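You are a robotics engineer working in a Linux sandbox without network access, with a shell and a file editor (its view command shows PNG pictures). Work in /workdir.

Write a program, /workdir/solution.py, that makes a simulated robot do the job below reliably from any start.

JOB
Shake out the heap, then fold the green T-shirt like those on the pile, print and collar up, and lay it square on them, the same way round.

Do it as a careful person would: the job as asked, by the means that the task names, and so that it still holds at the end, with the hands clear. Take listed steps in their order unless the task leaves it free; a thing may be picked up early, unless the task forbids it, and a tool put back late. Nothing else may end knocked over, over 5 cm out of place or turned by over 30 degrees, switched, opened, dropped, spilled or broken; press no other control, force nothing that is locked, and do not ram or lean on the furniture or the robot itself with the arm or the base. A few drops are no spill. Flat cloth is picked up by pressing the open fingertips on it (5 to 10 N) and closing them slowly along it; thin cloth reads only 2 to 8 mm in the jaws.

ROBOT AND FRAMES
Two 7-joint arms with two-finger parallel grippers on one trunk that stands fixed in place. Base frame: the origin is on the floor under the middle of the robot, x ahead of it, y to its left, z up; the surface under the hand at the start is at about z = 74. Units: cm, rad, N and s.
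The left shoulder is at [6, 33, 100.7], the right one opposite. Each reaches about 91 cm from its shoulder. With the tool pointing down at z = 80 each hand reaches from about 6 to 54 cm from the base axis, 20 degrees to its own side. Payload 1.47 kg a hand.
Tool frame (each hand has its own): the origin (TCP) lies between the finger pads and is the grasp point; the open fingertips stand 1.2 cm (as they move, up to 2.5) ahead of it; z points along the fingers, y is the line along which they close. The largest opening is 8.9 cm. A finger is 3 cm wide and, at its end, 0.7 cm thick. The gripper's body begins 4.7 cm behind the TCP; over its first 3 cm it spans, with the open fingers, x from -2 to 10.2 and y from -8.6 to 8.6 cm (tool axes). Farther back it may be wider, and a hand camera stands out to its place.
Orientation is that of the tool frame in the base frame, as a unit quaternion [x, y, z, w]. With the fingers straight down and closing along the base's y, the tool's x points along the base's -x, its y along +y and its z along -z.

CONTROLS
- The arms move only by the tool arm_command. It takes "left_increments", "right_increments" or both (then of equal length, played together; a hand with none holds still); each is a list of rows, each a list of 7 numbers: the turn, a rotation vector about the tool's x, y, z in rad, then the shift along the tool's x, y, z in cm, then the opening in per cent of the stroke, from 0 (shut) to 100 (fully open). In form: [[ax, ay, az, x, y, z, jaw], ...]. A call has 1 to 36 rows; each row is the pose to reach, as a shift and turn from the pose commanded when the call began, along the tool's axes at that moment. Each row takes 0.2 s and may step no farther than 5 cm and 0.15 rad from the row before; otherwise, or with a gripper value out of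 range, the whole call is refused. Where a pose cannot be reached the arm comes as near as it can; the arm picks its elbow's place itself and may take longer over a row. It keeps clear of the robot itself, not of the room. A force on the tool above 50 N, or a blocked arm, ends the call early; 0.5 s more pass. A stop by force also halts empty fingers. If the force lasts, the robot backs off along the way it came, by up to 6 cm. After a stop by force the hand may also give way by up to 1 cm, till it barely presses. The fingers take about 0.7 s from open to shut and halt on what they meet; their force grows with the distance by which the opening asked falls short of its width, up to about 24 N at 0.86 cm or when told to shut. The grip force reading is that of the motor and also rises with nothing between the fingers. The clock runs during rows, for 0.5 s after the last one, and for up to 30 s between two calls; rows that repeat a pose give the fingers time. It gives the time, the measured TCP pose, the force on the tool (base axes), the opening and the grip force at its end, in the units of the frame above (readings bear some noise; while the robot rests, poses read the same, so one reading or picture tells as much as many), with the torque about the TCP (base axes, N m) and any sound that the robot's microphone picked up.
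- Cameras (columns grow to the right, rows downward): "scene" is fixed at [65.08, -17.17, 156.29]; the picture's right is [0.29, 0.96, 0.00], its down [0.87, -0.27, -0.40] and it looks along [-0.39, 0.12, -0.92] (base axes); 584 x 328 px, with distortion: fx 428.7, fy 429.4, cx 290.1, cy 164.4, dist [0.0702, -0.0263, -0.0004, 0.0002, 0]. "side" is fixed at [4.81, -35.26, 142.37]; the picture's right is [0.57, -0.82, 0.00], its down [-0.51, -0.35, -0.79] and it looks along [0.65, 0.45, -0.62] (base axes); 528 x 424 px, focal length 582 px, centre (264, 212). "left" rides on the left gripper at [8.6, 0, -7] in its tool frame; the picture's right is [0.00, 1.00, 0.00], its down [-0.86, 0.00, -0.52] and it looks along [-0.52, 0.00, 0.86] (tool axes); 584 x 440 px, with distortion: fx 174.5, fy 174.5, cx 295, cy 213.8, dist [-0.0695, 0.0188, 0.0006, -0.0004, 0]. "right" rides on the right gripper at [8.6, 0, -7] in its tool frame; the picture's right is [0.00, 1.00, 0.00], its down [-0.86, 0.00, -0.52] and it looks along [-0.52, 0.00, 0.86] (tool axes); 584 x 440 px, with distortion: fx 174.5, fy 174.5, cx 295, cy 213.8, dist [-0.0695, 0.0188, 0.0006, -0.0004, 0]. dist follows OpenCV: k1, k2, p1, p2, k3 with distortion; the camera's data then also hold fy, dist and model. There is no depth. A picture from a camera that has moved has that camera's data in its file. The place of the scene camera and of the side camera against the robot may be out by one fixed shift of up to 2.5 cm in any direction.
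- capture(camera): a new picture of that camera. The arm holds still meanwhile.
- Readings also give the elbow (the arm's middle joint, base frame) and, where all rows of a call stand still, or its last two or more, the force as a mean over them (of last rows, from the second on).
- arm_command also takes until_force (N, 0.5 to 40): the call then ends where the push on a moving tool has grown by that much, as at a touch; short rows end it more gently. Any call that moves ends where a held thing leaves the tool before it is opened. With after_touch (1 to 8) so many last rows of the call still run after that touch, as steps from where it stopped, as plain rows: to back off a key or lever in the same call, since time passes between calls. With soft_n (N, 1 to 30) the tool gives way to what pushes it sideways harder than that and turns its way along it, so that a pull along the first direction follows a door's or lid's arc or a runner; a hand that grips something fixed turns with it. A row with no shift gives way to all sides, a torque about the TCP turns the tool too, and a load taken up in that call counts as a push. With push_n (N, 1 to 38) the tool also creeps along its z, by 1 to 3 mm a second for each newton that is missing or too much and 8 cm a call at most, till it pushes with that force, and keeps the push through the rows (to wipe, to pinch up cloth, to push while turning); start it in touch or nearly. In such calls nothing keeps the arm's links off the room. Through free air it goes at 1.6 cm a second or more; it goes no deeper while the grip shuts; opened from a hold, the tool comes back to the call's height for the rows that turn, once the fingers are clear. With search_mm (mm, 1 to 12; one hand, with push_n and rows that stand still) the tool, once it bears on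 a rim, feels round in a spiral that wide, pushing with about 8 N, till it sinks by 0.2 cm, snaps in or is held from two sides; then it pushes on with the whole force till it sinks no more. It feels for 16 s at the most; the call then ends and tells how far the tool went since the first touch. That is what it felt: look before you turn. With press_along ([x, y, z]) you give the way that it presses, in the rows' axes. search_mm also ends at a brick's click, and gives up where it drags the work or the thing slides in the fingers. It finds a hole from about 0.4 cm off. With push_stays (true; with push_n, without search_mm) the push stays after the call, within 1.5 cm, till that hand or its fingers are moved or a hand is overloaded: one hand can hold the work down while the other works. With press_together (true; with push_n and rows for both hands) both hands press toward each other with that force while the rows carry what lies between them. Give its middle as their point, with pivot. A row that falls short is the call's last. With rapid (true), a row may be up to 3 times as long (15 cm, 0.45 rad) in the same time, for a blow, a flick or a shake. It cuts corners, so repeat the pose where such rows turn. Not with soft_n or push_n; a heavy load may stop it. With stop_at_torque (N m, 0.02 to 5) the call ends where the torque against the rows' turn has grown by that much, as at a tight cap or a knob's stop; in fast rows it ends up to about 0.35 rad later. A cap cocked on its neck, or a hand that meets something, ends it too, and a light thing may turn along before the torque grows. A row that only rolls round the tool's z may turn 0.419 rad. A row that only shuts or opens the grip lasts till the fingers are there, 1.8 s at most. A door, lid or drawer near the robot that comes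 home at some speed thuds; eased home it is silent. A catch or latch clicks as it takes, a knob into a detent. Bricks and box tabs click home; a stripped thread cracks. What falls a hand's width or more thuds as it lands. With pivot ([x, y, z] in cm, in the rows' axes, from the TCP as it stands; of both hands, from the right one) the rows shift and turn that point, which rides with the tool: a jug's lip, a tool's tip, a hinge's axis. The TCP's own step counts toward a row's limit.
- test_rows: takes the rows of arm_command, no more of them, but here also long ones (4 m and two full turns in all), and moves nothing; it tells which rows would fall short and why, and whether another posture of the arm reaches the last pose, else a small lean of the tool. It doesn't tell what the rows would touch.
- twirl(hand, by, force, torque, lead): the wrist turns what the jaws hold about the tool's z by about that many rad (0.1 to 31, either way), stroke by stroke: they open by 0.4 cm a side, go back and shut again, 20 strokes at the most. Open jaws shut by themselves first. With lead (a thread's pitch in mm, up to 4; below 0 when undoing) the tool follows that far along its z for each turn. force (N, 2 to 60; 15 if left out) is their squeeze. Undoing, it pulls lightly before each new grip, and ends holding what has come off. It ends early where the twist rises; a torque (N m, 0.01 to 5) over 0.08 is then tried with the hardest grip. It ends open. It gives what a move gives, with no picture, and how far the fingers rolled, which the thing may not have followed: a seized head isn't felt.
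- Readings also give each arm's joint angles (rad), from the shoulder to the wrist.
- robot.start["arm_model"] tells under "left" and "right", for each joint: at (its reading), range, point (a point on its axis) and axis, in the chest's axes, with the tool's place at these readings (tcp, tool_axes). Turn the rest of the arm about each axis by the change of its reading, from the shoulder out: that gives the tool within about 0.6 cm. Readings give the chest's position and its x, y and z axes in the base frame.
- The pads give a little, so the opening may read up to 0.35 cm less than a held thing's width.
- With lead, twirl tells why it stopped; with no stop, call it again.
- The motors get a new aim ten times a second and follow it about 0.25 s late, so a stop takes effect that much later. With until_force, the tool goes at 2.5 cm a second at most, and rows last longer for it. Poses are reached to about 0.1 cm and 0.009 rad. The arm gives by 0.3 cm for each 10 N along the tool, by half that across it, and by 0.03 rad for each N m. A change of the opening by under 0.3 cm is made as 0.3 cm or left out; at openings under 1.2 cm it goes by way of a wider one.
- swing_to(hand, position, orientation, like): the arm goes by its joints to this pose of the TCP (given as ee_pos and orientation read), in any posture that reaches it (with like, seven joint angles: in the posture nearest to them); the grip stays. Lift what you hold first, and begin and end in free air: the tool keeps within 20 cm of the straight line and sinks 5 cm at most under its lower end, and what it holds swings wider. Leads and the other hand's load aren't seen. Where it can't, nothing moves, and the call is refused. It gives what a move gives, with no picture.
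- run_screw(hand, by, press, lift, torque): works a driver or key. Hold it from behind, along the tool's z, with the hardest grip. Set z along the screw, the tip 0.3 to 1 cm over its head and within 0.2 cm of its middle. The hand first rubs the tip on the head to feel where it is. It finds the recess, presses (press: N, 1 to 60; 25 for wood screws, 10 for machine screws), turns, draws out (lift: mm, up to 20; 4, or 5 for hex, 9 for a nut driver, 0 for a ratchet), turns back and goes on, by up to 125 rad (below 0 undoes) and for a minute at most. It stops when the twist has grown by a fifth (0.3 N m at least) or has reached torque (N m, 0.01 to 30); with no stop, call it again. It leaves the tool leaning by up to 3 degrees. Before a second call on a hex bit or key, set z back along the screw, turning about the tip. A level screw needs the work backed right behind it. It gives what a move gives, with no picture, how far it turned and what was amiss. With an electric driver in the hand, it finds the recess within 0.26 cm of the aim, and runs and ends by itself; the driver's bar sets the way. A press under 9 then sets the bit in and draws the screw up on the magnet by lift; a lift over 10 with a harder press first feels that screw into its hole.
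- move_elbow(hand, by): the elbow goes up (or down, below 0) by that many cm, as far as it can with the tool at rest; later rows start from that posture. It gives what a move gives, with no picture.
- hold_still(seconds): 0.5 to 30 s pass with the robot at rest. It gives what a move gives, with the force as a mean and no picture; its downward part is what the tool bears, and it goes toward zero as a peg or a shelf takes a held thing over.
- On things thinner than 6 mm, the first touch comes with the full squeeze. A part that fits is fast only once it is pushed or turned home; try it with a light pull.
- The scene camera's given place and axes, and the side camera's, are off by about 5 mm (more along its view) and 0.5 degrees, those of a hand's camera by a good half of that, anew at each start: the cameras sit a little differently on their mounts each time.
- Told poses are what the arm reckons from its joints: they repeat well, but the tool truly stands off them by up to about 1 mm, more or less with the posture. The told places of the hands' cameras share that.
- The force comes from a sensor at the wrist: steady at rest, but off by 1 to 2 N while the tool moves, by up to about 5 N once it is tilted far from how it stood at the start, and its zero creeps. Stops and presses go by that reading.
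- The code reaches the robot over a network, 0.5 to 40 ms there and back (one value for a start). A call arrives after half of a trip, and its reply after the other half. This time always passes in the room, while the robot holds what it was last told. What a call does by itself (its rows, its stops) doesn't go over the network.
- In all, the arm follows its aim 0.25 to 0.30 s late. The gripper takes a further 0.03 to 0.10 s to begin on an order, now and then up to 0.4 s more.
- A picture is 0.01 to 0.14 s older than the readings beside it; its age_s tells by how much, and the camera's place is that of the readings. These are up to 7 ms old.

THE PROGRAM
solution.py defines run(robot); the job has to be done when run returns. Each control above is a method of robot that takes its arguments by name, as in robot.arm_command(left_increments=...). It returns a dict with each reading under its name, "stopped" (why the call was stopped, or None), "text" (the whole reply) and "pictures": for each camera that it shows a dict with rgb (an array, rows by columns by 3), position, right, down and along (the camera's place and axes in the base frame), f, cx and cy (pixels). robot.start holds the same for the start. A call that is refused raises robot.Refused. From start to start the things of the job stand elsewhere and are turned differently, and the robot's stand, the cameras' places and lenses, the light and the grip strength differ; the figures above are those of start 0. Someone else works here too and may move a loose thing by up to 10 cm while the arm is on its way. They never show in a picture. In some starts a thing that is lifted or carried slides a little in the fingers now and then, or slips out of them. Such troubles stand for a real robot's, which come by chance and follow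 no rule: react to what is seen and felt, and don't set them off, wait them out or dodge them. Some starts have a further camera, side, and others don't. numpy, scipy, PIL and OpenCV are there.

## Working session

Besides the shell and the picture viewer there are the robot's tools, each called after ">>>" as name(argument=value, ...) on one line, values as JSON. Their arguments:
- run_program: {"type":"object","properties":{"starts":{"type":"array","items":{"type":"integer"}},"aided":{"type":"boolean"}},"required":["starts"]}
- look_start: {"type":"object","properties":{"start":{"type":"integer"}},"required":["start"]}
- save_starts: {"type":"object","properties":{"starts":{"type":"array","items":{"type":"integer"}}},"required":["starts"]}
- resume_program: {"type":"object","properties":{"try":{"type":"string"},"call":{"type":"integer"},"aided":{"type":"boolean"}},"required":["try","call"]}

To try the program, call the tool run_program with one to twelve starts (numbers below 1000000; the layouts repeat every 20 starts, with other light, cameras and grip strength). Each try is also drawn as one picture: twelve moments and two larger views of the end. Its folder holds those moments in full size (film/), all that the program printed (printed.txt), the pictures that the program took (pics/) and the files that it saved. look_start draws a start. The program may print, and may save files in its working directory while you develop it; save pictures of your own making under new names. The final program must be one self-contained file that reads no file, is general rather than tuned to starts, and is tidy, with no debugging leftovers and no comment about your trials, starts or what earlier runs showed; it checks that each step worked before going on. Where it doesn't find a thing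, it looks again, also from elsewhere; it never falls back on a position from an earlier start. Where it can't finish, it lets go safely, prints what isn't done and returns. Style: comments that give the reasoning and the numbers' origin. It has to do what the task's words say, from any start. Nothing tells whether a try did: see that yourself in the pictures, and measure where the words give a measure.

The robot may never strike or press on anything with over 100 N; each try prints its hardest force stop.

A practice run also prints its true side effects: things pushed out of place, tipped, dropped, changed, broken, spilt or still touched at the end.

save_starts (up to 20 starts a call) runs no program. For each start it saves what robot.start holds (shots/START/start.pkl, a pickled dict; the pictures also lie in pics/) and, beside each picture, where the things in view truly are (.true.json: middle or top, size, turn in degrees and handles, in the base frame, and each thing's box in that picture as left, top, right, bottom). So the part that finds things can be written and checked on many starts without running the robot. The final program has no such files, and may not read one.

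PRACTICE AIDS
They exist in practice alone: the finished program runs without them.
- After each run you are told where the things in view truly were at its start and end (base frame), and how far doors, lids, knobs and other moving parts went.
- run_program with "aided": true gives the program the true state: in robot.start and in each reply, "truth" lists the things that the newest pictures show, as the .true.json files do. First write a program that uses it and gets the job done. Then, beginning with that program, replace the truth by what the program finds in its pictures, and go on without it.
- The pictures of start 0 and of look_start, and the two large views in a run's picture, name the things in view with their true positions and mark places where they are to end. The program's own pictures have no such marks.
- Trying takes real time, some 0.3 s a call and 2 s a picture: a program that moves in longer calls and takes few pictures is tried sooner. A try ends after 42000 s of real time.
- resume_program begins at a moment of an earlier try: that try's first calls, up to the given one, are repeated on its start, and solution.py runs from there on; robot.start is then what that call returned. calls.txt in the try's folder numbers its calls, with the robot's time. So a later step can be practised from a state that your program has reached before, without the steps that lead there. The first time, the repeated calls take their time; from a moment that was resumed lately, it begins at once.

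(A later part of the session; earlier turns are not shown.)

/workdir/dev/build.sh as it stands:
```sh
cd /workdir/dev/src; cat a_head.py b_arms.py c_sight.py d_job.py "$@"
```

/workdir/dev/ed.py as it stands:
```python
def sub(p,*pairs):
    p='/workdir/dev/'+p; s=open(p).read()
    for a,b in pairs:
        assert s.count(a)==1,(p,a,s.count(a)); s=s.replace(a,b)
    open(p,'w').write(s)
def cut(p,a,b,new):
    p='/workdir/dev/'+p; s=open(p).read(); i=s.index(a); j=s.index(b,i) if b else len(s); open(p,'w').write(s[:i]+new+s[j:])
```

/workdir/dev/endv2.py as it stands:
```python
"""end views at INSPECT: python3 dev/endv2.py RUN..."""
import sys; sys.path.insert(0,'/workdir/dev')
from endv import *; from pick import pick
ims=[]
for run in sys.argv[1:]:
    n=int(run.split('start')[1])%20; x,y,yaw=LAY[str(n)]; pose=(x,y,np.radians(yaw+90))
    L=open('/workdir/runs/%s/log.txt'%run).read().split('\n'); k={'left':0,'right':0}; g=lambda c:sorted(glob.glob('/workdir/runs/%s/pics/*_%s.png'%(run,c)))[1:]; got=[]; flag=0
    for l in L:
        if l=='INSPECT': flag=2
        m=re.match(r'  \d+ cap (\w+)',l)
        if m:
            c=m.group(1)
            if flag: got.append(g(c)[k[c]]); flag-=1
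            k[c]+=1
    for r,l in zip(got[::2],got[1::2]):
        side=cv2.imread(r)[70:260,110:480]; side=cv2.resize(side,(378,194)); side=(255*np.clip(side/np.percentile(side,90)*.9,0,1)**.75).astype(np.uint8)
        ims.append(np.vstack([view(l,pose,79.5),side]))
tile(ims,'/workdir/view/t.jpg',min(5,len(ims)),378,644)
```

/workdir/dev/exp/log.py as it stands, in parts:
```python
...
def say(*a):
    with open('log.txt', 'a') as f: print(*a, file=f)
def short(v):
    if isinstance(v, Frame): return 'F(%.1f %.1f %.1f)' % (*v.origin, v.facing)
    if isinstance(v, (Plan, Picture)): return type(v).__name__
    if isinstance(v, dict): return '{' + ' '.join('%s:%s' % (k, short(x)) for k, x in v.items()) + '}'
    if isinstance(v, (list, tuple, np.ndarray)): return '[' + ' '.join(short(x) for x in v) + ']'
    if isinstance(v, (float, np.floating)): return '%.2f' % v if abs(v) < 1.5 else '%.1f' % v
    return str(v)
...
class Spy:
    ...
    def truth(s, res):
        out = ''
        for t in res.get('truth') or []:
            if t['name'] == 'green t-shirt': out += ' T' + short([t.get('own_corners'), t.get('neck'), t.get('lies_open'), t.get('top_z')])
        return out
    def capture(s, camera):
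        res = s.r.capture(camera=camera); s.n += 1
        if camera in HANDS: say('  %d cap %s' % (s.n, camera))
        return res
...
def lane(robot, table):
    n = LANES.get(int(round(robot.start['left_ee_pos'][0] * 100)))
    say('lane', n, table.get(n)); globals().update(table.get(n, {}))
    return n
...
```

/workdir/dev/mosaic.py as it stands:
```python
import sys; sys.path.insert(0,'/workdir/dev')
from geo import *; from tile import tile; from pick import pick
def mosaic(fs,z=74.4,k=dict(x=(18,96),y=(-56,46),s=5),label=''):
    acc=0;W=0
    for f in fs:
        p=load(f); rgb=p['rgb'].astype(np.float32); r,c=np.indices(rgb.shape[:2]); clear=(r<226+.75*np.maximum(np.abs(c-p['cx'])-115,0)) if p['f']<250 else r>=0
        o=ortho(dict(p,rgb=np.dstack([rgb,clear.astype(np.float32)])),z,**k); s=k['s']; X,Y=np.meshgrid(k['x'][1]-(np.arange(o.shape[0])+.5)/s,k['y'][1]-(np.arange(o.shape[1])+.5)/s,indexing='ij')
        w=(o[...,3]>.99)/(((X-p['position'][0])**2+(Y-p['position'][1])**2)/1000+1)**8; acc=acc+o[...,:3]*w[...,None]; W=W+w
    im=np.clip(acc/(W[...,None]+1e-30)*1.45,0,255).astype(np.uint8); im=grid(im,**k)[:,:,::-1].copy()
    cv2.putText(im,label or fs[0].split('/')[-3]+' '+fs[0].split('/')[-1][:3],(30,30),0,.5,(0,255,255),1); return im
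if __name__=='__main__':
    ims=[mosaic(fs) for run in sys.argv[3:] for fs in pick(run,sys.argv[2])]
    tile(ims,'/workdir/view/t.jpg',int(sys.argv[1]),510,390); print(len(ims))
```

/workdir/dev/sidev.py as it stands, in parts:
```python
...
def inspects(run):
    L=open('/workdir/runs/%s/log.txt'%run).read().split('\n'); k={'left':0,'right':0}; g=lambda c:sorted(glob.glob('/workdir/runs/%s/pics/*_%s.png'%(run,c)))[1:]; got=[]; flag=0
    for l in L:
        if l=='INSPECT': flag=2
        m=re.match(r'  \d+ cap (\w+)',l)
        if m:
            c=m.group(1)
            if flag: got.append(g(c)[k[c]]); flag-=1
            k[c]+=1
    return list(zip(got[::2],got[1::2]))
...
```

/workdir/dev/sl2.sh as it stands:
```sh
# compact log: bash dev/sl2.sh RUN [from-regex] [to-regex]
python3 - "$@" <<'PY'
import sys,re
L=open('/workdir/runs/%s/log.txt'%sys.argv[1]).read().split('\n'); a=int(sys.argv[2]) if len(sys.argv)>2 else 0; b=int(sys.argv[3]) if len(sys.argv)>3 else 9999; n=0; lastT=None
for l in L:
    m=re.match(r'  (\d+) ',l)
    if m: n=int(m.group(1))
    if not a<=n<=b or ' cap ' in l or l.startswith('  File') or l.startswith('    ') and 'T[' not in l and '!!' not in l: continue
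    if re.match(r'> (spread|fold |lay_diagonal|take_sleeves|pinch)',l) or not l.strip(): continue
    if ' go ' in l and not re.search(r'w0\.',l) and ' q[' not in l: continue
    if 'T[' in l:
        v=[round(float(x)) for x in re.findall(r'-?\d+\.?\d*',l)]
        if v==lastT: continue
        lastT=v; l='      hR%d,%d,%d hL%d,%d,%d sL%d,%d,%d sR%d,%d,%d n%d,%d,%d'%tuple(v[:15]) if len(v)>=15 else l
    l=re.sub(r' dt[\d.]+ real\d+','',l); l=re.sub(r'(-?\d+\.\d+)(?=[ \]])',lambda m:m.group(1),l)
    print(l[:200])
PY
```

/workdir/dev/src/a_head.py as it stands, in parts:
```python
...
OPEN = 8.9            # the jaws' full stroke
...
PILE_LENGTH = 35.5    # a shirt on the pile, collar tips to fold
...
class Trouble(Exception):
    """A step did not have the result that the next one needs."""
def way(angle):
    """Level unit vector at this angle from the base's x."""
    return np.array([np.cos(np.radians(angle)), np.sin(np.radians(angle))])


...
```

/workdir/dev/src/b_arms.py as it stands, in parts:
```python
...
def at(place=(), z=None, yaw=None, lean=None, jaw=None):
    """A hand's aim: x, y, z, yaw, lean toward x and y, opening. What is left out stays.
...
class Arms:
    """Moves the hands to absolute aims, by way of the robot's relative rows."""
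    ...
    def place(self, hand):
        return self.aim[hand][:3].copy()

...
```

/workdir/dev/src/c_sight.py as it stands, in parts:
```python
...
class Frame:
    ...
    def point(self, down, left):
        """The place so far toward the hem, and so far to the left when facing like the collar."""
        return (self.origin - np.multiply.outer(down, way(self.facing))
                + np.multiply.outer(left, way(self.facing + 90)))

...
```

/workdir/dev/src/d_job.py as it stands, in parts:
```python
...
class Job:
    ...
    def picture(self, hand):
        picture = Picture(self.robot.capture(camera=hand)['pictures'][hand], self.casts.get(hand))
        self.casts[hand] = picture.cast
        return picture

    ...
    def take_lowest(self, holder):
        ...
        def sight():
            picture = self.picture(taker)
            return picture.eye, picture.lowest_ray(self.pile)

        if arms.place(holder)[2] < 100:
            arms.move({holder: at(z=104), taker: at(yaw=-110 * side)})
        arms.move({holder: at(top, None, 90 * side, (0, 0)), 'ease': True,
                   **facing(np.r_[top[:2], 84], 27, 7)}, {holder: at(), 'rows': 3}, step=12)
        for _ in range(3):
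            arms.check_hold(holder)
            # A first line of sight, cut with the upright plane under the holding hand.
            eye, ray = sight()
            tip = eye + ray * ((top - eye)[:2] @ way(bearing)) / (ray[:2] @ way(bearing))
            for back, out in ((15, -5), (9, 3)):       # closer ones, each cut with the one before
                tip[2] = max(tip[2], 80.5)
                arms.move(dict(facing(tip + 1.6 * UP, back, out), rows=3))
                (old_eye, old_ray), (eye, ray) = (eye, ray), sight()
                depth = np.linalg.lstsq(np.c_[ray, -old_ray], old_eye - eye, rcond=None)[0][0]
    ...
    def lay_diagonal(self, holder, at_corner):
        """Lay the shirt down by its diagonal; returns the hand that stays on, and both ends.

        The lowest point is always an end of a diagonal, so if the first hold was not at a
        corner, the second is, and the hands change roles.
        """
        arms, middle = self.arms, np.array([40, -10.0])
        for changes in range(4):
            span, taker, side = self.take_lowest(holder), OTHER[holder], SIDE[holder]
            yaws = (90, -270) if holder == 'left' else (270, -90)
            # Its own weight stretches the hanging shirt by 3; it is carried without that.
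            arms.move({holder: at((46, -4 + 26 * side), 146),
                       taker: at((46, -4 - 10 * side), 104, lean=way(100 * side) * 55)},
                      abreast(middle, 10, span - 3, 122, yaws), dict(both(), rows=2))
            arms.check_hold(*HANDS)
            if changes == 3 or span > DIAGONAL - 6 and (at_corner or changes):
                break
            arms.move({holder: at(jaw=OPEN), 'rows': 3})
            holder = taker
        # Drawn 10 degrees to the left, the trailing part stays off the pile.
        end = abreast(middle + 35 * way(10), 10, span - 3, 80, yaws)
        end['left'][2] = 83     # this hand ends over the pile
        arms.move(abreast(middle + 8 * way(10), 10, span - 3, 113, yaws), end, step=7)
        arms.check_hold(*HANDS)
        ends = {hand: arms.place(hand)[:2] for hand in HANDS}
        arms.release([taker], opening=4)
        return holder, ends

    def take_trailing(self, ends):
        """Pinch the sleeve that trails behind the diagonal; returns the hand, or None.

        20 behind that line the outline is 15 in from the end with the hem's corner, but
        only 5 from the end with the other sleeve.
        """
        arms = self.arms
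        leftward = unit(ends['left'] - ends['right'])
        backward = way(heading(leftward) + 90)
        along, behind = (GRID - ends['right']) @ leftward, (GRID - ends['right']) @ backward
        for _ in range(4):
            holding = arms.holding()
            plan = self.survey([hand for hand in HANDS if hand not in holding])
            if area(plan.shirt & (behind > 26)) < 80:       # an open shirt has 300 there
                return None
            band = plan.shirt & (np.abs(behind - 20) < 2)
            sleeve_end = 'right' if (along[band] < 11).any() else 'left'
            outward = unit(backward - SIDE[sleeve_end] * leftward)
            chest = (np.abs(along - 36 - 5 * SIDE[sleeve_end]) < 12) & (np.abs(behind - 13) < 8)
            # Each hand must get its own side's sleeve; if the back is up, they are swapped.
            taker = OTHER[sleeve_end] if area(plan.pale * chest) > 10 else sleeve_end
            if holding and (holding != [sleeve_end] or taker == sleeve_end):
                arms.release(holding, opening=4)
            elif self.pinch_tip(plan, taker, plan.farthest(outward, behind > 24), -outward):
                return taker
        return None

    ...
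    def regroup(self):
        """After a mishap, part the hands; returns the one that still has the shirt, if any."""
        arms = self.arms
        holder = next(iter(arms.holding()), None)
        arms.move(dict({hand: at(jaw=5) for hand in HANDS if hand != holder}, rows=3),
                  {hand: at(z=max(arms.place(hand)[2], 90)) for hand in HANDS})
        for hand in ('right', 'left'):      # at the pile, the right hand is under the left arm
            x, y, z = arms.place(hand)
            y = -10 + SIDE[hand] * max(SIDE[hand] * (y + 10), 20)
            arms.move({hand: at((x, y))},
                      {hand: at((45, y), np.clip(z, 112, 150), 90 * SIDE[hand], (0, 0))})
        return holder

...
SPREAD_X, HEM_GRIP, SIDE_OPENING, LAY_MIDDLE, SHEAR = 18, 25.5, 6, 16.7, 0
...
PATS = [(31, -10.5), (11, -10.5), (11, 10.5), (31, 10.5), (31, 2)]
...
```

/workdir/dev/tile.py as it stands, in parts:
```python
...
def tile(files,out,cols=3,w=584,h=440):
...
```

```bash
cd /workdir/dev; python3 - <<'E'
from ed import sub
sub('src/d_job.py',("at(z=max(arms.place(hand)[2], 90))","at(z=max(arms.place(hand)[2], 86))"))
E
cat >> exp/log.py <<'E'
final_run = run
def side_look(job):
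    A, pile = job.arms, job.pile
    A.move({'left': at(pile.point(PILE_LENGTH / 2, 3.5), 118, pile.facing + 90, (0, 0), OPEN), 'right': at((45, -30), 105, -170, jaw=OPEN)})
    A.move({'right': at(pile.point(PILE_LENGTH / 2, -32), 87.5, pile.facing + 90 - 360, way(pile.facing + 90) * 75)})
    say('INSPECT', short(pile)); job.picture('right'); job.picture('left')
    say(job.robot.truth(job.robot.capture('scene')))
    A.move({'right': at((45, -30), 105, -170, (0, 0))})
def spied(robot):
    spy = Spy(robot); t0 = time.time()
    try: final_run(spy)
    except Exception as e: say(traceback.format_exc()); print('CRASH', repr(e)[:200])
    for c in spy.cams: say(spy.truth(spy.capture(c)))
    print('sim %.0f real %.0f' % (spy.t, time.time() - t0))
def after(name, f):
    old = getattr(Job, name)
    def g(self, *a, **k):
        r = old(self, *a, **k); f(self); return r
    setattr(Job, name, g)
_init = Trouble.__init__
def _say(self, *a): say('TROUBLE', *a); _init(self, *a)
Trouble.__init__ = _say
E
cat > exp/r12.py <<'E'
def run(robot):
    n = lane(robot, {5: {}, 6: dict(SHEAR=1.5), 9: dict(SHEAR=1.5, SPREAD_X=16), 10: dict(SHEAR=3, SPREAD_X=20), 8: {}, 13: dict(SHEAR=1.5, PATS=[(31, 10.5), (31, 3), (31, -10.5), (21, -11), (11, -11), (11, 11), (21, 11)])})
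    after('find_pile', side_look); after('pat_flat', side_look)
    move = Arms.move
    def watched(self, *legs, **k):
        move(self, *legs, **k)
        if 6.5 < self.aim['left'][6] < 7.5 and len(legs) == 1: say('PAT', short(self.place('left')), self.robot.truth(self.robot.capture('scene'))[-10:])
    Arms.move = watched
    spied(robot)
E
cat exp/log.py exp/r12.py > /tmp/extra.py; (python3 m2.py s1 5 heap1 "exec(open('/tmp/extra.py').read()); run(m)" "kw=dict(ell=1.8),DIAGONAL=73" > /tmp/s1.txt 2>&1 &) ; time python3 m2.py s2 3 t "exec(open('/tmp/extra.py').read()); guarded(m,lambda job:(job.find_pile(), job.fold_hem_under(job.take_middle()), job.lay_on_pile(*job.take_side()), job.pat_flat(), side_look(job), job.check_packet()))" "kw=dict(ell=1.8)" 2>&1 | grep -v "near arms" | tail -30; tail -12 /tmp/m/s2/log.txt | cut -c1-150; grep -A3 "> lay_on" /tmp/m/s2/log.txt;  grep find_print /tmp/m/s2/log.txt
```

```text
   grip (5.1, 'left', 'table', 12, [20.8, 36.9], 4.6)
   grip (5.1, 'right', 'table', 14, [-20.8, 37.4], 5.5)
   !! t18.2 near right j5/j7 limit 0.2
   grip (21.2, 'left', 'table', 40, [14.0, 38.0], 52.9)
   grip (21.2, 'right', 'table', 35, [13.7, 38.0], 7.2)
FAILED Trouble("an edge of the shirt is off the pile's")
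sim 60 real 95
u -19.5..19.1 v -14.6..17.2 neck (17.3 2.4) z 75.3..84.8 cross 102
sim 60 real 95
  File "<string>", line 21, in g
  File "<string>", line 986, in check_packet
Trouble: an edge of the shirt is off the pile's

  91 go 5 t57.9 dt1.6 real0 l[53.4 30.4 130.0] F[0 0 0] w3.49 r[45.0 -30.0 117.0] F[0 0 0] w3.49
      T[[[58.8 31.9 77.6] [59.5 19.2 77.8] [52.8 29.9 77.9] [49.9 27.5 77.6]] [69.4 25.7 77.9] 0 84.8]
  94 go 7 t59.9 dt2.0 real0 l[38.0 8.0 120.0] F[0 0 0] w8.88 r[38.0 -32.0 120.0] F[0 0 0] w8.88
  95 cap left
  96 cap right
< find_print F(73.1 26.4 -7.7) match 0.89
 T[[[58.8 31.9 77.6] [59.5 19.2 77.8] [52.8 29.9 77.9] [49.9 27.5 77.6]] [69.4 25.7 77.9] 0 84.8]
 T[[[58.8 31.9 77.6] [59.5 19.2 77.8] [52.8 29.9 77.9] [49.9 27.5 77.6]] [69.4 25.7 77.9] 0 84.8]
> lay_on_pile [F(32.3 -18.1 179.8) 37.8 {left:12.3 right:36.1}] 
  34 go 6 t24.5 dt1.8 real8 l[44.7 -8.2 126.0] F[0 0 0] w0.96 r[68.5 -8.3 126.0] F[0 0 0] w0.84
      T[[[46.4 -11.1 89.4] [45.1 -8.1 117.9] [53.2 -4.3 107.1] [54.4 -18.3 79.7]] [36.9 -11.3 112.6] 0 127.8]
  37 cap left
< find_print F(70.2 23.6 -10.9) match 0.90
< find_print F(70.1 23.5 -11.1) match 0.90
< find_print F(24.1 -13.9 180.0) match 0.90
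< find_print F(70.2 23.6 -10.9) match 0.90
< find_print F(32.3 -18.1 179.8) match 0.90
< find_print F(70.1 23.5 -11.2) match 0.90
< find_print F(72.4 25.2 -7.8) match 0.89
< find_print F(73.1 26.4 -7.7) match 0.89
real	1m37.930s
user	1m36.726s
sys	0m0.275s
```

```bash
sleep 420; grep -v "near arms" /tmp/s1.txt | tail -30; grep -E "^> |TROUBLE" /tmp/m/s1/log.txt | cut -c1-100
```

```text
   grip (15.2, 'left', 'table', 24, [-29.5, 23.7], 14.0)
   grip (25.1, 'right', 'air', 20, [21.4, 62.0], 5.8)
   grip (37.6, 'left', 'air', 27, [7.7, 3.1], 10.2)
   grip (52.3, 'right', 'air', 19, [-17.3, 61.6], 28.3)
   grip (64.8, 'left', 'air', 20, [6.9, 2.8], 13.7)
   grip (84.4, 'left', 'air', 6, [11.1, 3.4], 5.1)
   grip (97.8, 'right', 'air', 29, [-20.0, 61.5], 7.8)
   grip (111.3, 'left', 'air', 19, [21.0, 10.4], 9.2)
   grip (124.8, 'right', 'air', 31, [-20.1, 61.9], 11.0)
   grip (145.1, 'right', 'air', 14, [-20.2, 62.5], 6.7)
   grip (158.1, 'left', 'air', 10, [33.1, 21.5], 3.5)
> attempt [] {first:True}
> find_pile [] 
> take_lobe [] 
> pinch [{left:[[48.3 -25.9] 147.3]}] {correct:<bound method Plan.follow of <__main__.Plan object at
> take_sleeves [left] {at_corner:True}
> lay_diagonal [left True] 
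> take_lowest [left] 
> take_lowest [right] 
> take_lowest [left] 
> take_lowest [right] 
> take_trailing [{left:[69.2 26.0] right:[79.7 -33.9]}] 
> lay_diagonal [right True] 
> take_lowest [right] 
> take_lowest [left] 
> take_lowest [right] 
> take_lowest [left] 
> take_trailing [{left:[69.2 26.0] right:[79.8 -33.9]}] 
> lay_diagonal [left True] 
> take_lowest [left] 
> take_lowest [right] 
> take_trailing [{left:[68.8 28.0] right:[80.1 -35.9]}] 
> lay_diagonal [right True] 
> take_lowest [right] 
```

```bash
pkill -f m2.py; cd /workdir; python3 - <<'E'
import sys; sys.path.insert(0,'dev')
from ed import sub
sub('src/d_job.py',("for changes in range(4):","for changes in range(3):"),("if changes == 3 or","if changes == 2 or"),("""        for _ in range(4):
            holder, ends = self.lay_diagonal""","""        for _ in range(3):
            holder, ends = self.lay_diagonal"""))
E
bash dev/build.sh ../exp/log.py ../exp/r12.py > solution.py; python3 -c "import ast;ast.parse(open('solution.py').read())"
```

```text
(no output)
```

>>> run_program(starts=[25,26,28,29,30,33], aided=true)

```text
start 25: the program ran to its end; ended at 164 s after 217 calls; force stops 0; side effects: none; picture: runs/012_start25/film.png
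truly, at the start (base frame, cm): green t-shirt middle [53.0, -3.2, 78.4], its own corners (two of the hem, then the upper outer ends) [[43.6, -4.0, 74.4], [54.0, -1.4, 74.2], [45.0, -15.8, 75.2], [46.1, 2.7, 74.1]], the middle of its top edge [63.9, -6.4, 74.5], 12% lying open; folded green t-shirt middle [50.2, 27.5, 76.9], turned -89.0 degrees; folded green t-shirt middle [52.0, 28.0, 74.9], turned -91.0 degrees
truly, at the end (base frame, cm): green t-shirt middle [48.9, 29.0, 78.9], its own corners (two of the hem, then the upper outer ends) [[61.2, 32.5, 78.1], [56.3, 24.8, 78.5], [55.4, 34.3, 79.0], [52.6, 24.0, 78.0]], the middle of its top edge [68.2, 29.6, 78.1], 30% lying open; green capped bottle middle [32.0, -56.6, 82.8], turned -90.0 degrees; tasting glass middle [42.5, -56.6, 78.3], turned -90.0 degrees; folded green t-shirt middle [50.2, 27.5, 76.9], turned -89.0 degrees; folded green t-shirt middle [52.0, 28.0, 74.9], turned -91.0 degrees; yellow capped bottle middle [32.0, -65.0, 82.8], turned -90.0 degrees; tasting glass middle [42.5, -65.0, 78.3], turned -90.0 degrees
The shirt is folded and lies on the pile.
sim 164 real 3797

start 26: the program ran to its end; ended at 155 s after 199 calls; force stops 0; side effects: none; picture: runs/012_start26/film.png
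truly, at the start (base frame, cm): green t-shirt middle [54.6, -7.7, 78.4], its own corners (two of the hem, then the upper outer ends) [[64.0, -6.9, 74.4], [53.6, -9.6, 74.2], [62.7, 4.8, 75.2], [61.5, -13.7, 74.1]], the middle of its top edge [43.7, -4.6, 74.5], 12% lying open; folded green t-shirt middle [47.9, 25.8, 76.9], turned -85.0 degrees; folded green t-shirt middle [49.4, 26.8, 74.9], turned -88.0 degrees; green capped bottle middle [32.0, -56.6, 82.8], turned -90.0 degrees
truly, at the end (base frame, cm): green t-shirt middle [46.0, 26.5, 78.9], its own corners (two of the hem, then the upper outer ends) [[58.0, 28.4, 78.1], [55.8, 21.7, 79.3], [52.6, 32.4, 78.8], [50.7, 21.2, 78.0]], the middle of its top edge [64.7, 28.2, 78.1], 29% lying open; green capped bottle middle [32.0, -56.6, 82.8], turned -90.0 degrees; tasting glass middle [42.5, -56.6, 78.3], turned -90.0 degrees; folded green t-shirt middle [47.9, 25.8, 76.9], turned -85.0 degrees; folded green t-shirt middle [49.4, 26.8, 74.9], turned -88.0 degrees; yellow capped bottle middle [32.0, -65.0, 82.8], turned -90.0 degrees; tasting glass middle [42.5, -65.0, 78.3], turned -90.0 degrees
The shirt is folded and lies on the pile.
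sim 155 real 3490

start 28: the program ran to its end; ended at 76 s after 122 calls; force stops 0; side effects: club tee is still touched; picture: runs/012_start28/film.png
truly, at the start (base frame, cm): green t-shirt middle [53.0, -3.2, 78.4], its own corners (two of the hem, then the upper outer ends) [[43.6, -4.0, 74.4], [54.0, -1.4, 74.2], [45.0, -15.8, 75.2], [46.1, 2.7, 74.1]], the middle of its top edge [63.9, -6.4, 74.5], 12% lying open; folded green t-shirt middle [45.5, 24.8, 76.9], turned -78.0 degrees; folded green t-shirt middle [46.8, 26.1, 74.9], turned -80.0 degrees; tasting glass middle [42.5, -56.6, 78.3], turned -90.0 degrees; green capped bottle middle [32.0, -56.6, 82.8], turned -90.0 degrees
truly, at the end (base frame, cm): green t-shirt middle [57.0, -11.4, 78.5], its own corners (two of the hem, then the upper outer ends) [[59.4, -49.9, 74.2], [54.9, -19.1, 78.0], [70.9, 23.4, 74.4], [44.7, -22.7, 97.8]], the middle of its top edge [50.8, 0.8, 74.3], 34% lying open; tasting glass middle [42.5, -56.6, 78.3], turned -90.0 degrees; green capped bottle middle [32.0, -56.6, 82.8], turned -90.0 degrees
Pass 1: a hand fell short of its aim.
Pass 2: a hand fell short of its aim.
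Pass 3: a hand fell short of its aim.
Pass 4: a hand fell short of its aim.
Pass 5: a hand fell short of its aim.
Pass 6: a hand fell short of its aim.
Pass 7: a hand fell short of its aim.
Pass 8: a hand fell short of its aim.
While letting go: a hand fell short of its aim.
Not done: the shirt is not neatly folded on the pile, as a hand fell short of its aim.
sim 76 real 2160

start 29: the program ran to its end; ended at 153 s after 199 calls; force stops 0; side effects: none; picture: runs/012_start29/film.png
truly, at the start (base frame, cm): green t-shirt middle [54.6, -7.7, 78.4], its own corners (two of the hem, then the upper outer ends) [[64.0, -6.9, 74.4], [53.6, -9.6, 74.2], [62.7, 4.8, 75.2], [61.5, -13.7, 74.1]], the middle of its top edge [43.7, -4.6, 74.5], 12% lying open; folded green t-shirt middle [49.2, 26.7, 76.9], turned -98.0 degrees; folded green t-shirt middle [50.8, 26.7, 74.9], turned -101.0 degrees
truly, at the end (base frame, cm): green t-shirt middle [47.9, 28.2, 78.9], its own corners (two of the hem, then the upper outer ends) [[60.3, 28.8, 78.1], [58.4, 21.6, 78.8], [55.1, 32.4, 78.9], [50.9, 23.6, 78.7]], the middle of its top edge [66.6, 25.2, 78.1], 30% lying open; green capped bottle middle [32.0, -56.6, 82.8], turned -90.0 degrees; tasting glass middle [42.5, -56.6, 78.3], turned -90.0 degrees; folded green t-shirt middle [49.2, 26.7, 76.9], turned -98.0 degrees; folded green t-shirt middle [50.8, 26.7, 74.9], turned -101.0 degrees; yellow capped bottle middle [32.0, -65.0, 82.8], turned -90.0 degrees; tasting glass middle [42.5, -65.0, 78.3], turned -90.0 degrees
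The shirt is folded and lies on the pile.
sim 153 real 3274

start 30: the program ran to its end; ended at 152 s after 198 calls; force stops 0; side effects: none; picture: runs/012_start30/film.png
truly, at the start (base frame, cm): green t-shirt middle [54.6, -7.7, 78.4], its own corners (two of the hem, then the upper outer ends) [[64.0, -6.9, 74.4], [53.6, -9.6, 74.2], [62.7, 4.8, 75.2], [61.5, -13.7, 74.1]], the middle of its top edge [43.7, -4.6, 74.5], 12% lying open; folded green t-shirt middle [48.3, 27.7, 76.9], turned -96.0 degrees; folded green t-shirt middle [49.9, 27.5, 74.9], turned -99.0 degrees; green capped bottle middle [32.0, -56.6, 82.8], turned -90.0 degrees
truly, at the end (base frame, cm): green t-shirt middle [46.6, 28.5, 79.1], its own corners (two of the hem, then the upper outer ends) [[58.3, 30.5, 78.5], [56.5, 22.1, 79.0], [55.0, 33.3, 79.3], [50.7, 23.0, 78.0]], the middle of its top edge [66.0, 27.2, 78.1], 29% lying open; green capped bottle middle [32.0, -56.6, 82.8], turned -90.0 degrees; tasting glass middle [42.5, -56.6, 78.3], turned -90.0 degrees; folded green t-shirt middle [48.3, 27.7, 76.9], turned -96.0 degrees; folded green t-shirt middle [49.9, 27.5, 74.9], turned -99.0 degrees; yellow capped bottle middle [32.0, -65.0, 82.8], turned -90.0 degrees; tasting glass middle [42.5, -65.0, 78.3], turned -90.0 degrees
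The shirt is folded and lies on the pile.
sim 152 real 3561

start 33: the program ran to its end; ended at 211 s after 269 calls; force stops 0; side effects: none; picture: runs/012_start33/film.png
truly, at the start (base frame, cm): green t-shirt middle [54.6, -7.7, 78.4], its own corners (two of the hem, then the upper outer ends) [[64.0, -6.9, 74.4], [53.6, -9.6, 74.2], [62.7, 4.8, 75.2], [61.5, -13.7, 74.1]], the middle of its top edge [43.7, -4.6, 74.5], 12% lying open; folded green t-shirt middle [52.5, 24.3, 76.9], turned -95.0 degrees; folded green t-shirt middle [54.2, 24.0, 74.9], turned -97.0 degrees; green capped bottle middle [32.0, -56.6, 82.8], turned -90.0 degrees
truly, at the end (base frame, cm): green t-shirt middle [50.4, 24.7, 79.0], its own corners (two of the hem, then the upper outer ends) [[62.9, 27.6, 78.1], [61.3, 17.6, 79.0], [58.0, 29.2, 78.9], [54.0, 20.0, 78.6]], the middle of its top edge [69.2, 23.7, 78.1], 29% lying open; green capped bottle middle [32.0, -56.6, 82.8], turned -90.0 degrees; tasting glass middle [42.5, -56.6, 78.3], turned -90.0 degrees; folded green t-shirt middle [52.5, 24.3, 76.9], turned -95.0 degrees; folded green t-shirt middle [54.2, 24.0, 74.9], turned -97.0 degrees; yellow capped bottle middle [32.0, -65.0, 82.8], turned -90.0 degrees; tasting glass middle [42.5, -65.0, 78.3], turned -90.0 degrees
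The shirt is folded and lies on the pile.
sim 211 real 5151
```

```bash
cd /workdir/dev; sed -n '/> take_lobe/,$p' ../runs/012_start28/log.txt | grep -v " cap \|T\[" | cut -c1-330 | head -70
```

```text
> take_lobe [] 
  10 go 7 t8.7 dt1.9 real8 l[38.0 8.0 120.0] F[0 0 0] w8.88 r[38.0 -31.9 120.0] F[0 0 0] w8.88
< find_print F(61.9 28.5 12.8) match 0.97
  13 go 3 t11.4 dt2.7 real6 l[62.6 15.2 120.0] F[0 0 0] w8.88 r[62.7 -24.8 120.0] F[0 0 0] w8.88 q[0.77 0.52 -1.10 0.93 0.50 1.8 -2.6]
  14 swing right [0.07 0.34 0.12 0.96 -0.07 1.7 -2.4]
< find_print None match 0.00
  17 go 3 t16.4 dt2.2 real4 r[38.1 -36.0 120.0] F[0 0 0] w8.88
> pinch [{left:[[47.1 -15.0] 138.8]}] {correct:<bound method Plan.follow of <<run_path>.Plan object at 0x7fd35237ba80>> level:74.8 hover:15}
  18 go 7 t19.1 dt2.7 real6 l[47.2 -14.9 92.3] F[0 0 0] w4.99
< shift_in [0.75 -0.50] 
  20 go 3 t21.1 dt2.0 real43 l[47.5 -15.6 77.6] F[0 0 0] w5.04
  21 go 7 push t23.1 dt2.0 real70 l[48.1 -15.6 77.2] F[0 0 5] w0.65
< pinch {left:[47.8 -15.5]} 
< take_lobe left 
> take_sleeves [left] {at_corner:True}
> lay_diagonal [left True] 
> take_lowest [left] 
  24 go 4 t25.4 dt2.3 real78 l[48.1 -15.6 103.5] F[0 0 -1] w0.48 r[37.9 -36.0 120.0] F[0 0 0] w8.88
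  27 go 14 t28.8 dt3.4 real101 l[50.2 6.1 164.9] F[-1 1 -5] w0.48 r[61.3 -18.5 91.0] F[0 0 0] w8.88
  31 go 3 t29.9 dt1.1 real32 r[54.0 -8.1 100.5] F[0 0 0] w8.88
  35 go 3 t31.3 dt1.4 real36 r[60.9 -4.1 97.4] F[-1 0 0] w8.88
  39 go 3 t33.2 dt1.9 real65 r[56.4 7.9 95.0] F[-1 0 0] w8.88
  42 go 4 t35.1 dt1.9 real52 r[56.5 7.9 94.9] F[-1 0 0] w0.31
< take_lowest 71.9 
  45 go 9 t37.5 dt2.4 real79 l[34.0 23.9 122.0] F[0 -1 -1] w0.43 r[45.8 -43.9 121.9] F[0 1 -1] w0.31
  48 go 9 t40.0 dt2.5 real94 l[68.2 30.1 82.9] F[0 0 0] w0.43 r[80.5 -37.8 80.1] F[0 0 0] w0.31
  51 go 5 t41.5 dt1.5 real51 r[80.3 -37.8 91.5] F[0 0 -3] w4.01
< lay_diagonal [left {left:[68.5 30.0] right:[80.4 -37.8]}] 
> take_trailing [{left:[68.5 30.0] right:[80.4 -37.8]}] 
  54 go 12 t44.6 dt3.1 real101 r[37.8 -31.9 120.1] F[0 0 1] w8.88
  58 go 5 t46.3 dt1.7 real42 l[68.5 30.0 94.7] F[0 0 -2] w3.96
  61 go 5 t47.8 dt1.5 real15 l[38.1 8.2 120.2] F[0 0 0] w8.83 r[38.0 -32.0 120.1] F[0 1 0] w8.83
< find_print F(61.9 28.3 12.6) match 0.95
< farthest [43.5 -24.2] 
> pinch [{left:[[44.7 -22.5] 145.0]}] {correct:<bound method Plan.follow of <<run_path>.Plan object at 0x7fd3523dd850>>}
  64 go 7 t50.7 dt2.9 real6 l[44.4 -22.7 85.7] F[0 0 0] w4.97
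< shift_in [0.00 -0.25] 
  66 go 3 t52.7 dt2.0 real30 l[44.7 -22.7 77.1] F[0 0 0] w4.97
  67 go 7 push t54.9 dt2.2 real58 l[44.9 -23.0 76.8] F[1 1 8] w0.53
< pinch {left:[44.7 -22.8]} 
< take_trailing left 
> lay_diagonal [left True] 
> take_lowest [left] 
  70 go 4 t56.3 dt1.4 real63 l[44.9 -23.0 100.2] F[0 0 0] w0.41 r[38.0 -32.0 120.0] F[0 0 0] w8.88
     !! left hand out of reach, approached as far as the arm can: row 4 (row 4: the arm would meet the other arm; short by 3.4 cm and 0.052 rad)
     !! right hand out of reach, approached as far as the arm can: row 4 (row 4: the arm would meet the other arm; short by 0.0 cm and 0.122 rad)
TROUBLE a hand fell short of its aim
> attempt [] {first:False}
> regroup [] 
  73 go 4 t58.3 dt2.0 real128 l[44.9 -23.0 100.0] F[0 0 -1] w0.41 r[38.0 -32.0 120.0] F[0 0 0] w4.97
  76 go 2 t59.2 dt0.9 real59 r[38.0 -32.0 120.0] F[0 0 0] w4.97
     !! right hand out of reach, approached as far as the arm can: row 2 (row 2: the arm would meet the other arm; short by 7.0 cm and 0.262 rad)
TROUBLE a hand fell short of its aim
> attempt [] {first:False}
> regroup [] 
  79 go 4 t61.1 dt1.9 real127 l[44.9 -22.9 100.2] F[0 0 -1] w0.41 r[38.0 -32.0 120.0] F[0 0 0] w4.97
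  82 go 2 t62.0 dt0.9 real47 r[38.0 -32.0 120.0] F[0 0 0] w4.97
     !! right hand out of reach, approached as far as the arm can: row 2 (row 2: the arm would meet the other arm; short by 7.0 cm and 0.262 rad)
TROUBLE a hand fell short of its aim
> attempt [] {first:False}
> regroup [] 
  85 go 4 t63.4 dt1.4 real72 l[44.9 -22.9 100.2] F[0 0 -1] w0.41 r[38.0 -32.0 120.0] F[0 0 0] w4.97
  88 go 2 t64.3 dt0.9 real53 r[38.0 -32.0 120.0] F[0 0 0] w4.97
     !! right hand out of reach, approached as far as the arm can: row 2 (row 2: the arm would meet the other arm; short by 7.0 cm and 0.262 rad)
TROUBLE a hand fell short of its aim
> attempt [] {first:False}
> regroup [] 
  91 go 4 t65.7 dt1.4 real70 l[44.9 -22.9 100.2] F[0 0 -1] w0.41 r[38.0 -32.0 120.0] F[0 0 0] w4.97
  94 go 2 t66.7 dt1.0 real36 r[38.0 -32.0 120.0] F[0 0 0] w4.97
     !! right hand out of reach, approached as far as the arm can: row 2 (row 2: the arm would meet the other arm; short by 7.0 cm and 0.262 rad)
```

```bash
cd /workdir/dev; for r in 25 26 29 30 33; do echo == $r; grep -E "TROUBLE|!!|< take_|< lay_d|PAT|^lane" ../runs/012_start$r/log.txt | cut -c1-150;  grep -E "^> |T\[" ../runs/012_start$r/log.txt | sed -E 's/.* ([0-9.]+) [0-9.]+\]$/\1/' | sed -n '/shake/,/fold_hem/p' | cut -c1-14 | uniq | tr '\n' '|'; echo; done; sed -i "s/l=='INSPECT'/l.startswith('INSPECT')/" endv2.py sidev.py; python3 endv2.py 012_start{25,26,29,30,33}
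```

```text
== 25
lane None None
< take_lobe left 
< take_lowest 71.9 
< lay_diagonal [left {left:[68.5 30.0] right:[80.5 -37.9]}] 
< take_trailing right 
< take_hem 43.7 
< take_middle 42.7 
< take_side [F(32.1 -16.4 -178.9) 37.0 {left:11.9 right:35.7}] 
PAT [37.2 17.6 85.7] 0.29 82.0]
PAT [57.1 18.2 85.7] 0.30 82.0]
PAT [56.5 39.2 85.7] 0.30 81.9]
PAT [36.5 38.6 85.7] 0.30 81.0]
PAT [36.8 30.1 85.7] 0.30 81.0]
> shake_and_sp|0.09|0.45|0.87|0.88|> take_middle |> pinch [{left|0.83|> fold_hem_und|
== 26
lane None None
< take_lobe left 
< take_lowest 76.8 
< lay_diagonal [left {left:[68.1 32.4] right:[80.9 -40.2]}] 
< take_trailing right 
< take_hem 42.8 
< take_middle 42.9 
< take_side [F(32.3 -17.0 -180.3) 36.5 {left:11.0 right:34.8}] 
PAT [35.0 14.2 85.7] 0.29 82.9]
PAT [54.9 16.1 85.7] 0.29 82.9]
PAT [52.9 37.0 85.7] 0.29 82.9]
PAT [33.0 35.1 85.7] 0.29 81.6]
PAT [33.8 26.7 85.7] 0.29 81.5]
> shake_and_sp|0.09|0.10|0.08|0.45|0.83|0.84|> take_middle |> pinch [{left|0.80|> fold_hem_und|
== 29
lane None None
< take_lobe left 
< take_lowest 76.2 
< lay_diagonal [left {left:[68.1 32.1] right:[80.8 -40.0]}] 
< take_trailing right 
< take_hem 42.6 
< take_middle 41.9 
< take_side [F(32.2 -17.4 -180.6) 36.5 {left:10.8 right:34.6}] 
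PAT [34.4 18.8 85.7] 0.30 82.0]
PAT [54.2 16.1 85.7] 0.30 82.0]
PAT [57.1 36.9 85.7] 0.30 82.0]
PAT [37.3 39.6 85.7] 0.30 81.0]
PAT [36.1 31.2 85.7] 0.30 81.0]
> shake_and_sp|0.10|0.09|0.45|0.83|0.85|> take_middle |> pinch [{left|0.81|> fold_hem_und|
== 30
lane None None
< take_lobe left 
< take_lowest 75.6 
< lay_diagonal [left {left:[68.2 31.8] right:[80.8 -39.7]}] 
< take_trailing right 
< take_hem 43.5 
< take_middle 43.4 
< take_side [F(32.2 -17.4 -178.7) 37.3 {left:12.0 right:35.8}] 
PAT [33.9 18.9 85.7] 0.29 83.7]
PAT [53.8 17.0 85.7] 0.29 83.7]
PAT [55.8 37.9 85.7] 0.29 83.7]
PAT [35.8 39.8 85.7] 0.29 82.4]
PAT [35.0 31.4 85.7] 0.29 82.3]
> shake_and_sp|0.10|0.09|0.47|0.85|0.86|> take_middle |> pinch [{left|0.82|> fold_hem_und|
== 33
lane None None
< take_lobe left 
< take_lowest 62.0 
< take_lowest 76.6 
< lay_diagonal [right {left:[68.1 32.3] right:[80.9 -40.2]}] 
< take_trailing right 
< take_lowest 73.8 
< lay_diagonal [right {left:[68.3 30.9] right:[80.6 -38.8]}] 
< take_trailing left 
< take_hem 43.7 
< take_middle 43.5 
< take_side [F(32.1 -17.9 -180.0) 36.5 {left:11.3 right:35.1}] 
PAT [38.1 14.5 85.7] 0.29 82.3]
PAT [58.1 13.1 85.7] 0.29 82.3]
PAT [59.5 34.0 85.7] 0.29 82.3]
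PAT [39.6 35.4 85.7] 0.29 81.2]
PAT [39.0 26.9 85.7] 0.29 81.2]
> shake_and_sp|0.11|0.09|0.08|0.46|0.86|0.87|> take_middle |> pinch [{left|0.82|> fold_hem_und|
```

View /workdir/view/t.jpg

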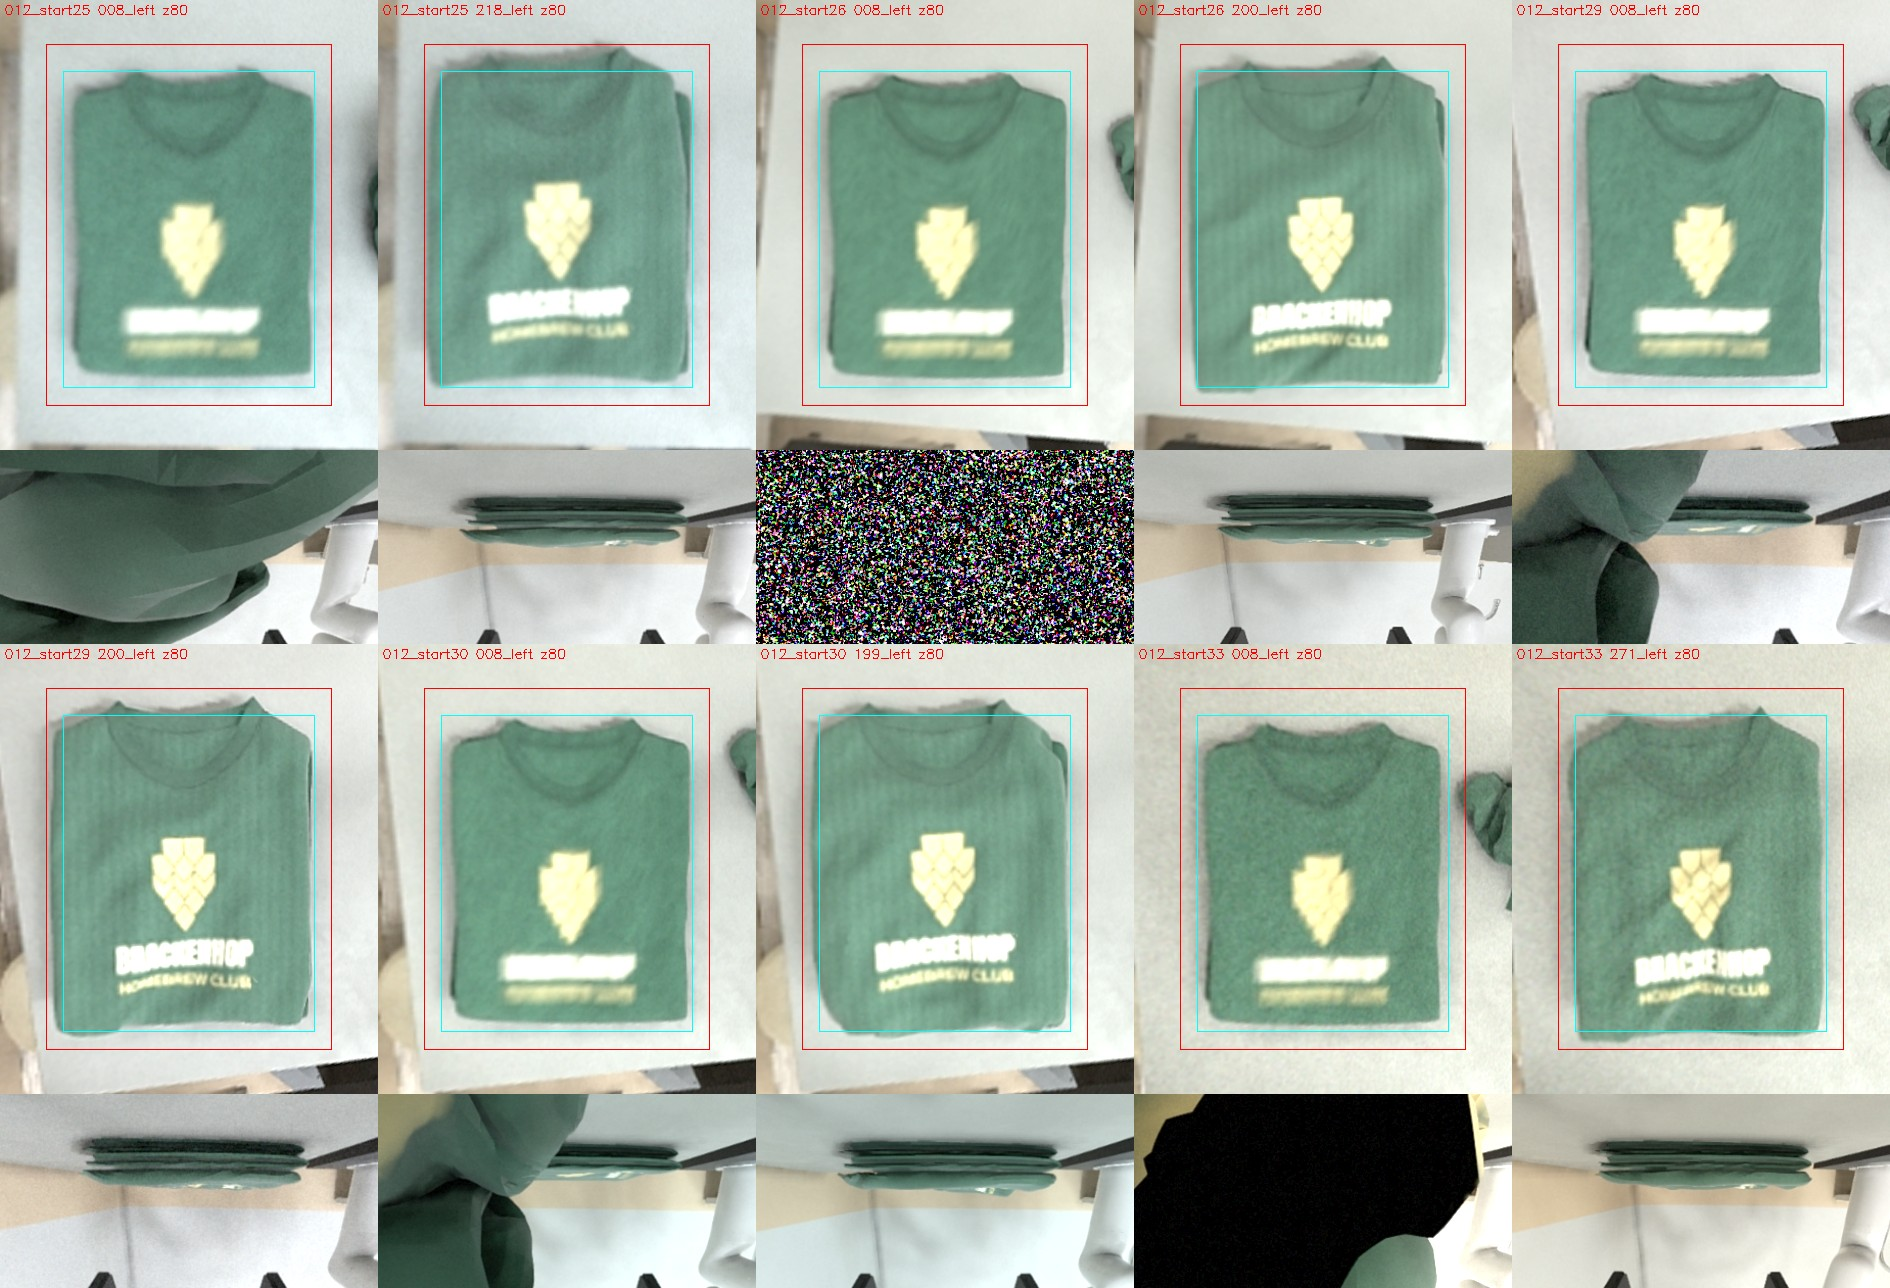

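```bash
cd /workdir/dev; cat > /tmp/t4.py <<'E'
import sys; sys.path.insert(0,'/workdir/dev')
from mosaic import *
import re,glob
ims=[]
for run in sys.argv[1:]:
    L=open('/workdir/runs/%s/log.txt'%run).read().split('\n'); k={'left':0,'right':0}; g=lambda c:sorted(glob.glob('/workdir/runs/%s/pics/*_%s.png'%(run,c)))[1:]; on=False; cur=[]
    for l in L:
        if l.startswith('> '): on=l.startswith('> take_trailing')
        m=re.match(r'  \d+ cap (\w+)',l)
        if m:
            c=m.group(1)
            if on: cur.append(g(c)[k[c]])
            k[c]+=1
        elif cur: ims.append(mosaic(cur)); cur=[]
tile(ims,'/workdir/view/t.jpg',3,510,390)
E
cp /tmp/t4.py trail.py; python3 trail.py 012_start{28,33,25} 011_start{3,7,19} 2>&1 | tail -3;  bash sl2.sh 012_start28 26 60 | grep hR;  bash sl2.sh 012_start25 26 70 | grep hR
```

```text
      hR57,3,93 hL52,-6,116 sL53,6,164 sR56,-6,103 n48,6,135
      hR57,7,93 hL52,-4,116 sL53,6,164 sR56,-3,103 n48,7,135
      hR57,8,94 hL52,-3,116 sL53,6,164 sR57,-3,103 n48,7,135
      hR57,8,94 hL52,-3,116 sL53,6,164 sR55,-1,102 n49,7,135
      hR57,7,93 hL52,-3,116 sL53,6,164 sR55,-1,102 n49,7,135
      hR46,-46,122 hL36,-16,90 sL34,26,120 sR44,-21,78 n42,-5,109
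      hR81,-40,80 hL48,-12,75 sL68,32,81 sR44,-22,74 n52,11,77
      hR80,-39,75 hL48,-12,75 sL68,32,80 sR44,-22,74 n52,11,77
      hR80,-39,75 hL48,-12,75 sL71,33,75 sR44,-22,74 n52,11,76
      hR60,8,94 hL52,0,117 sL53,6,164 sR54,-3,101 n48,10,134
      hR60,4,94 hL51,-1,117 sL53,6,163 sR53,-5,102 n49,10,134
      hR60,5,94 hL53,-2,117 sL53,6,164 sR55,-5,102 n49,9,134
      hR57,10,94 hL52,-1,117 sL53,6,164 sR54,-5,102 n48,9,134
      hR61,12,94 hL53,-2,117 sL53,6,164 sR54,-5,102 n49,9,134
      hR61,5,94 hL52,-2,117 sL53,6,164 sR54,-6,102 n49,9,134
      hR61,5,93 hL52,-2,117 sL53,6,163 sR54,-5,102 n49,9,134
      hR61,5,94 hL51,-2,117 sL53,6,164 sR53,-5,102 n49,9,134
      hR59,8,94 hL52,-2,117 sL53,6,164 sR54,-5,102 n49,9,134
      hR60,9,94 hL52,-2,117 sL53,6,164 sR54,-4,102 n49,9,134
      hR46,-45,119 hL43,-12,87 sL34,26,120 sR42,-21,74 n36,13,88
      hR81,-39,77 hL51,-11,74 sL68,32,80 sR42,-21,74 n42,13,78
      hR84,-38,75 hL51,-11,74 sL68,32,80 sR42,-21,74 n42,13,78
```

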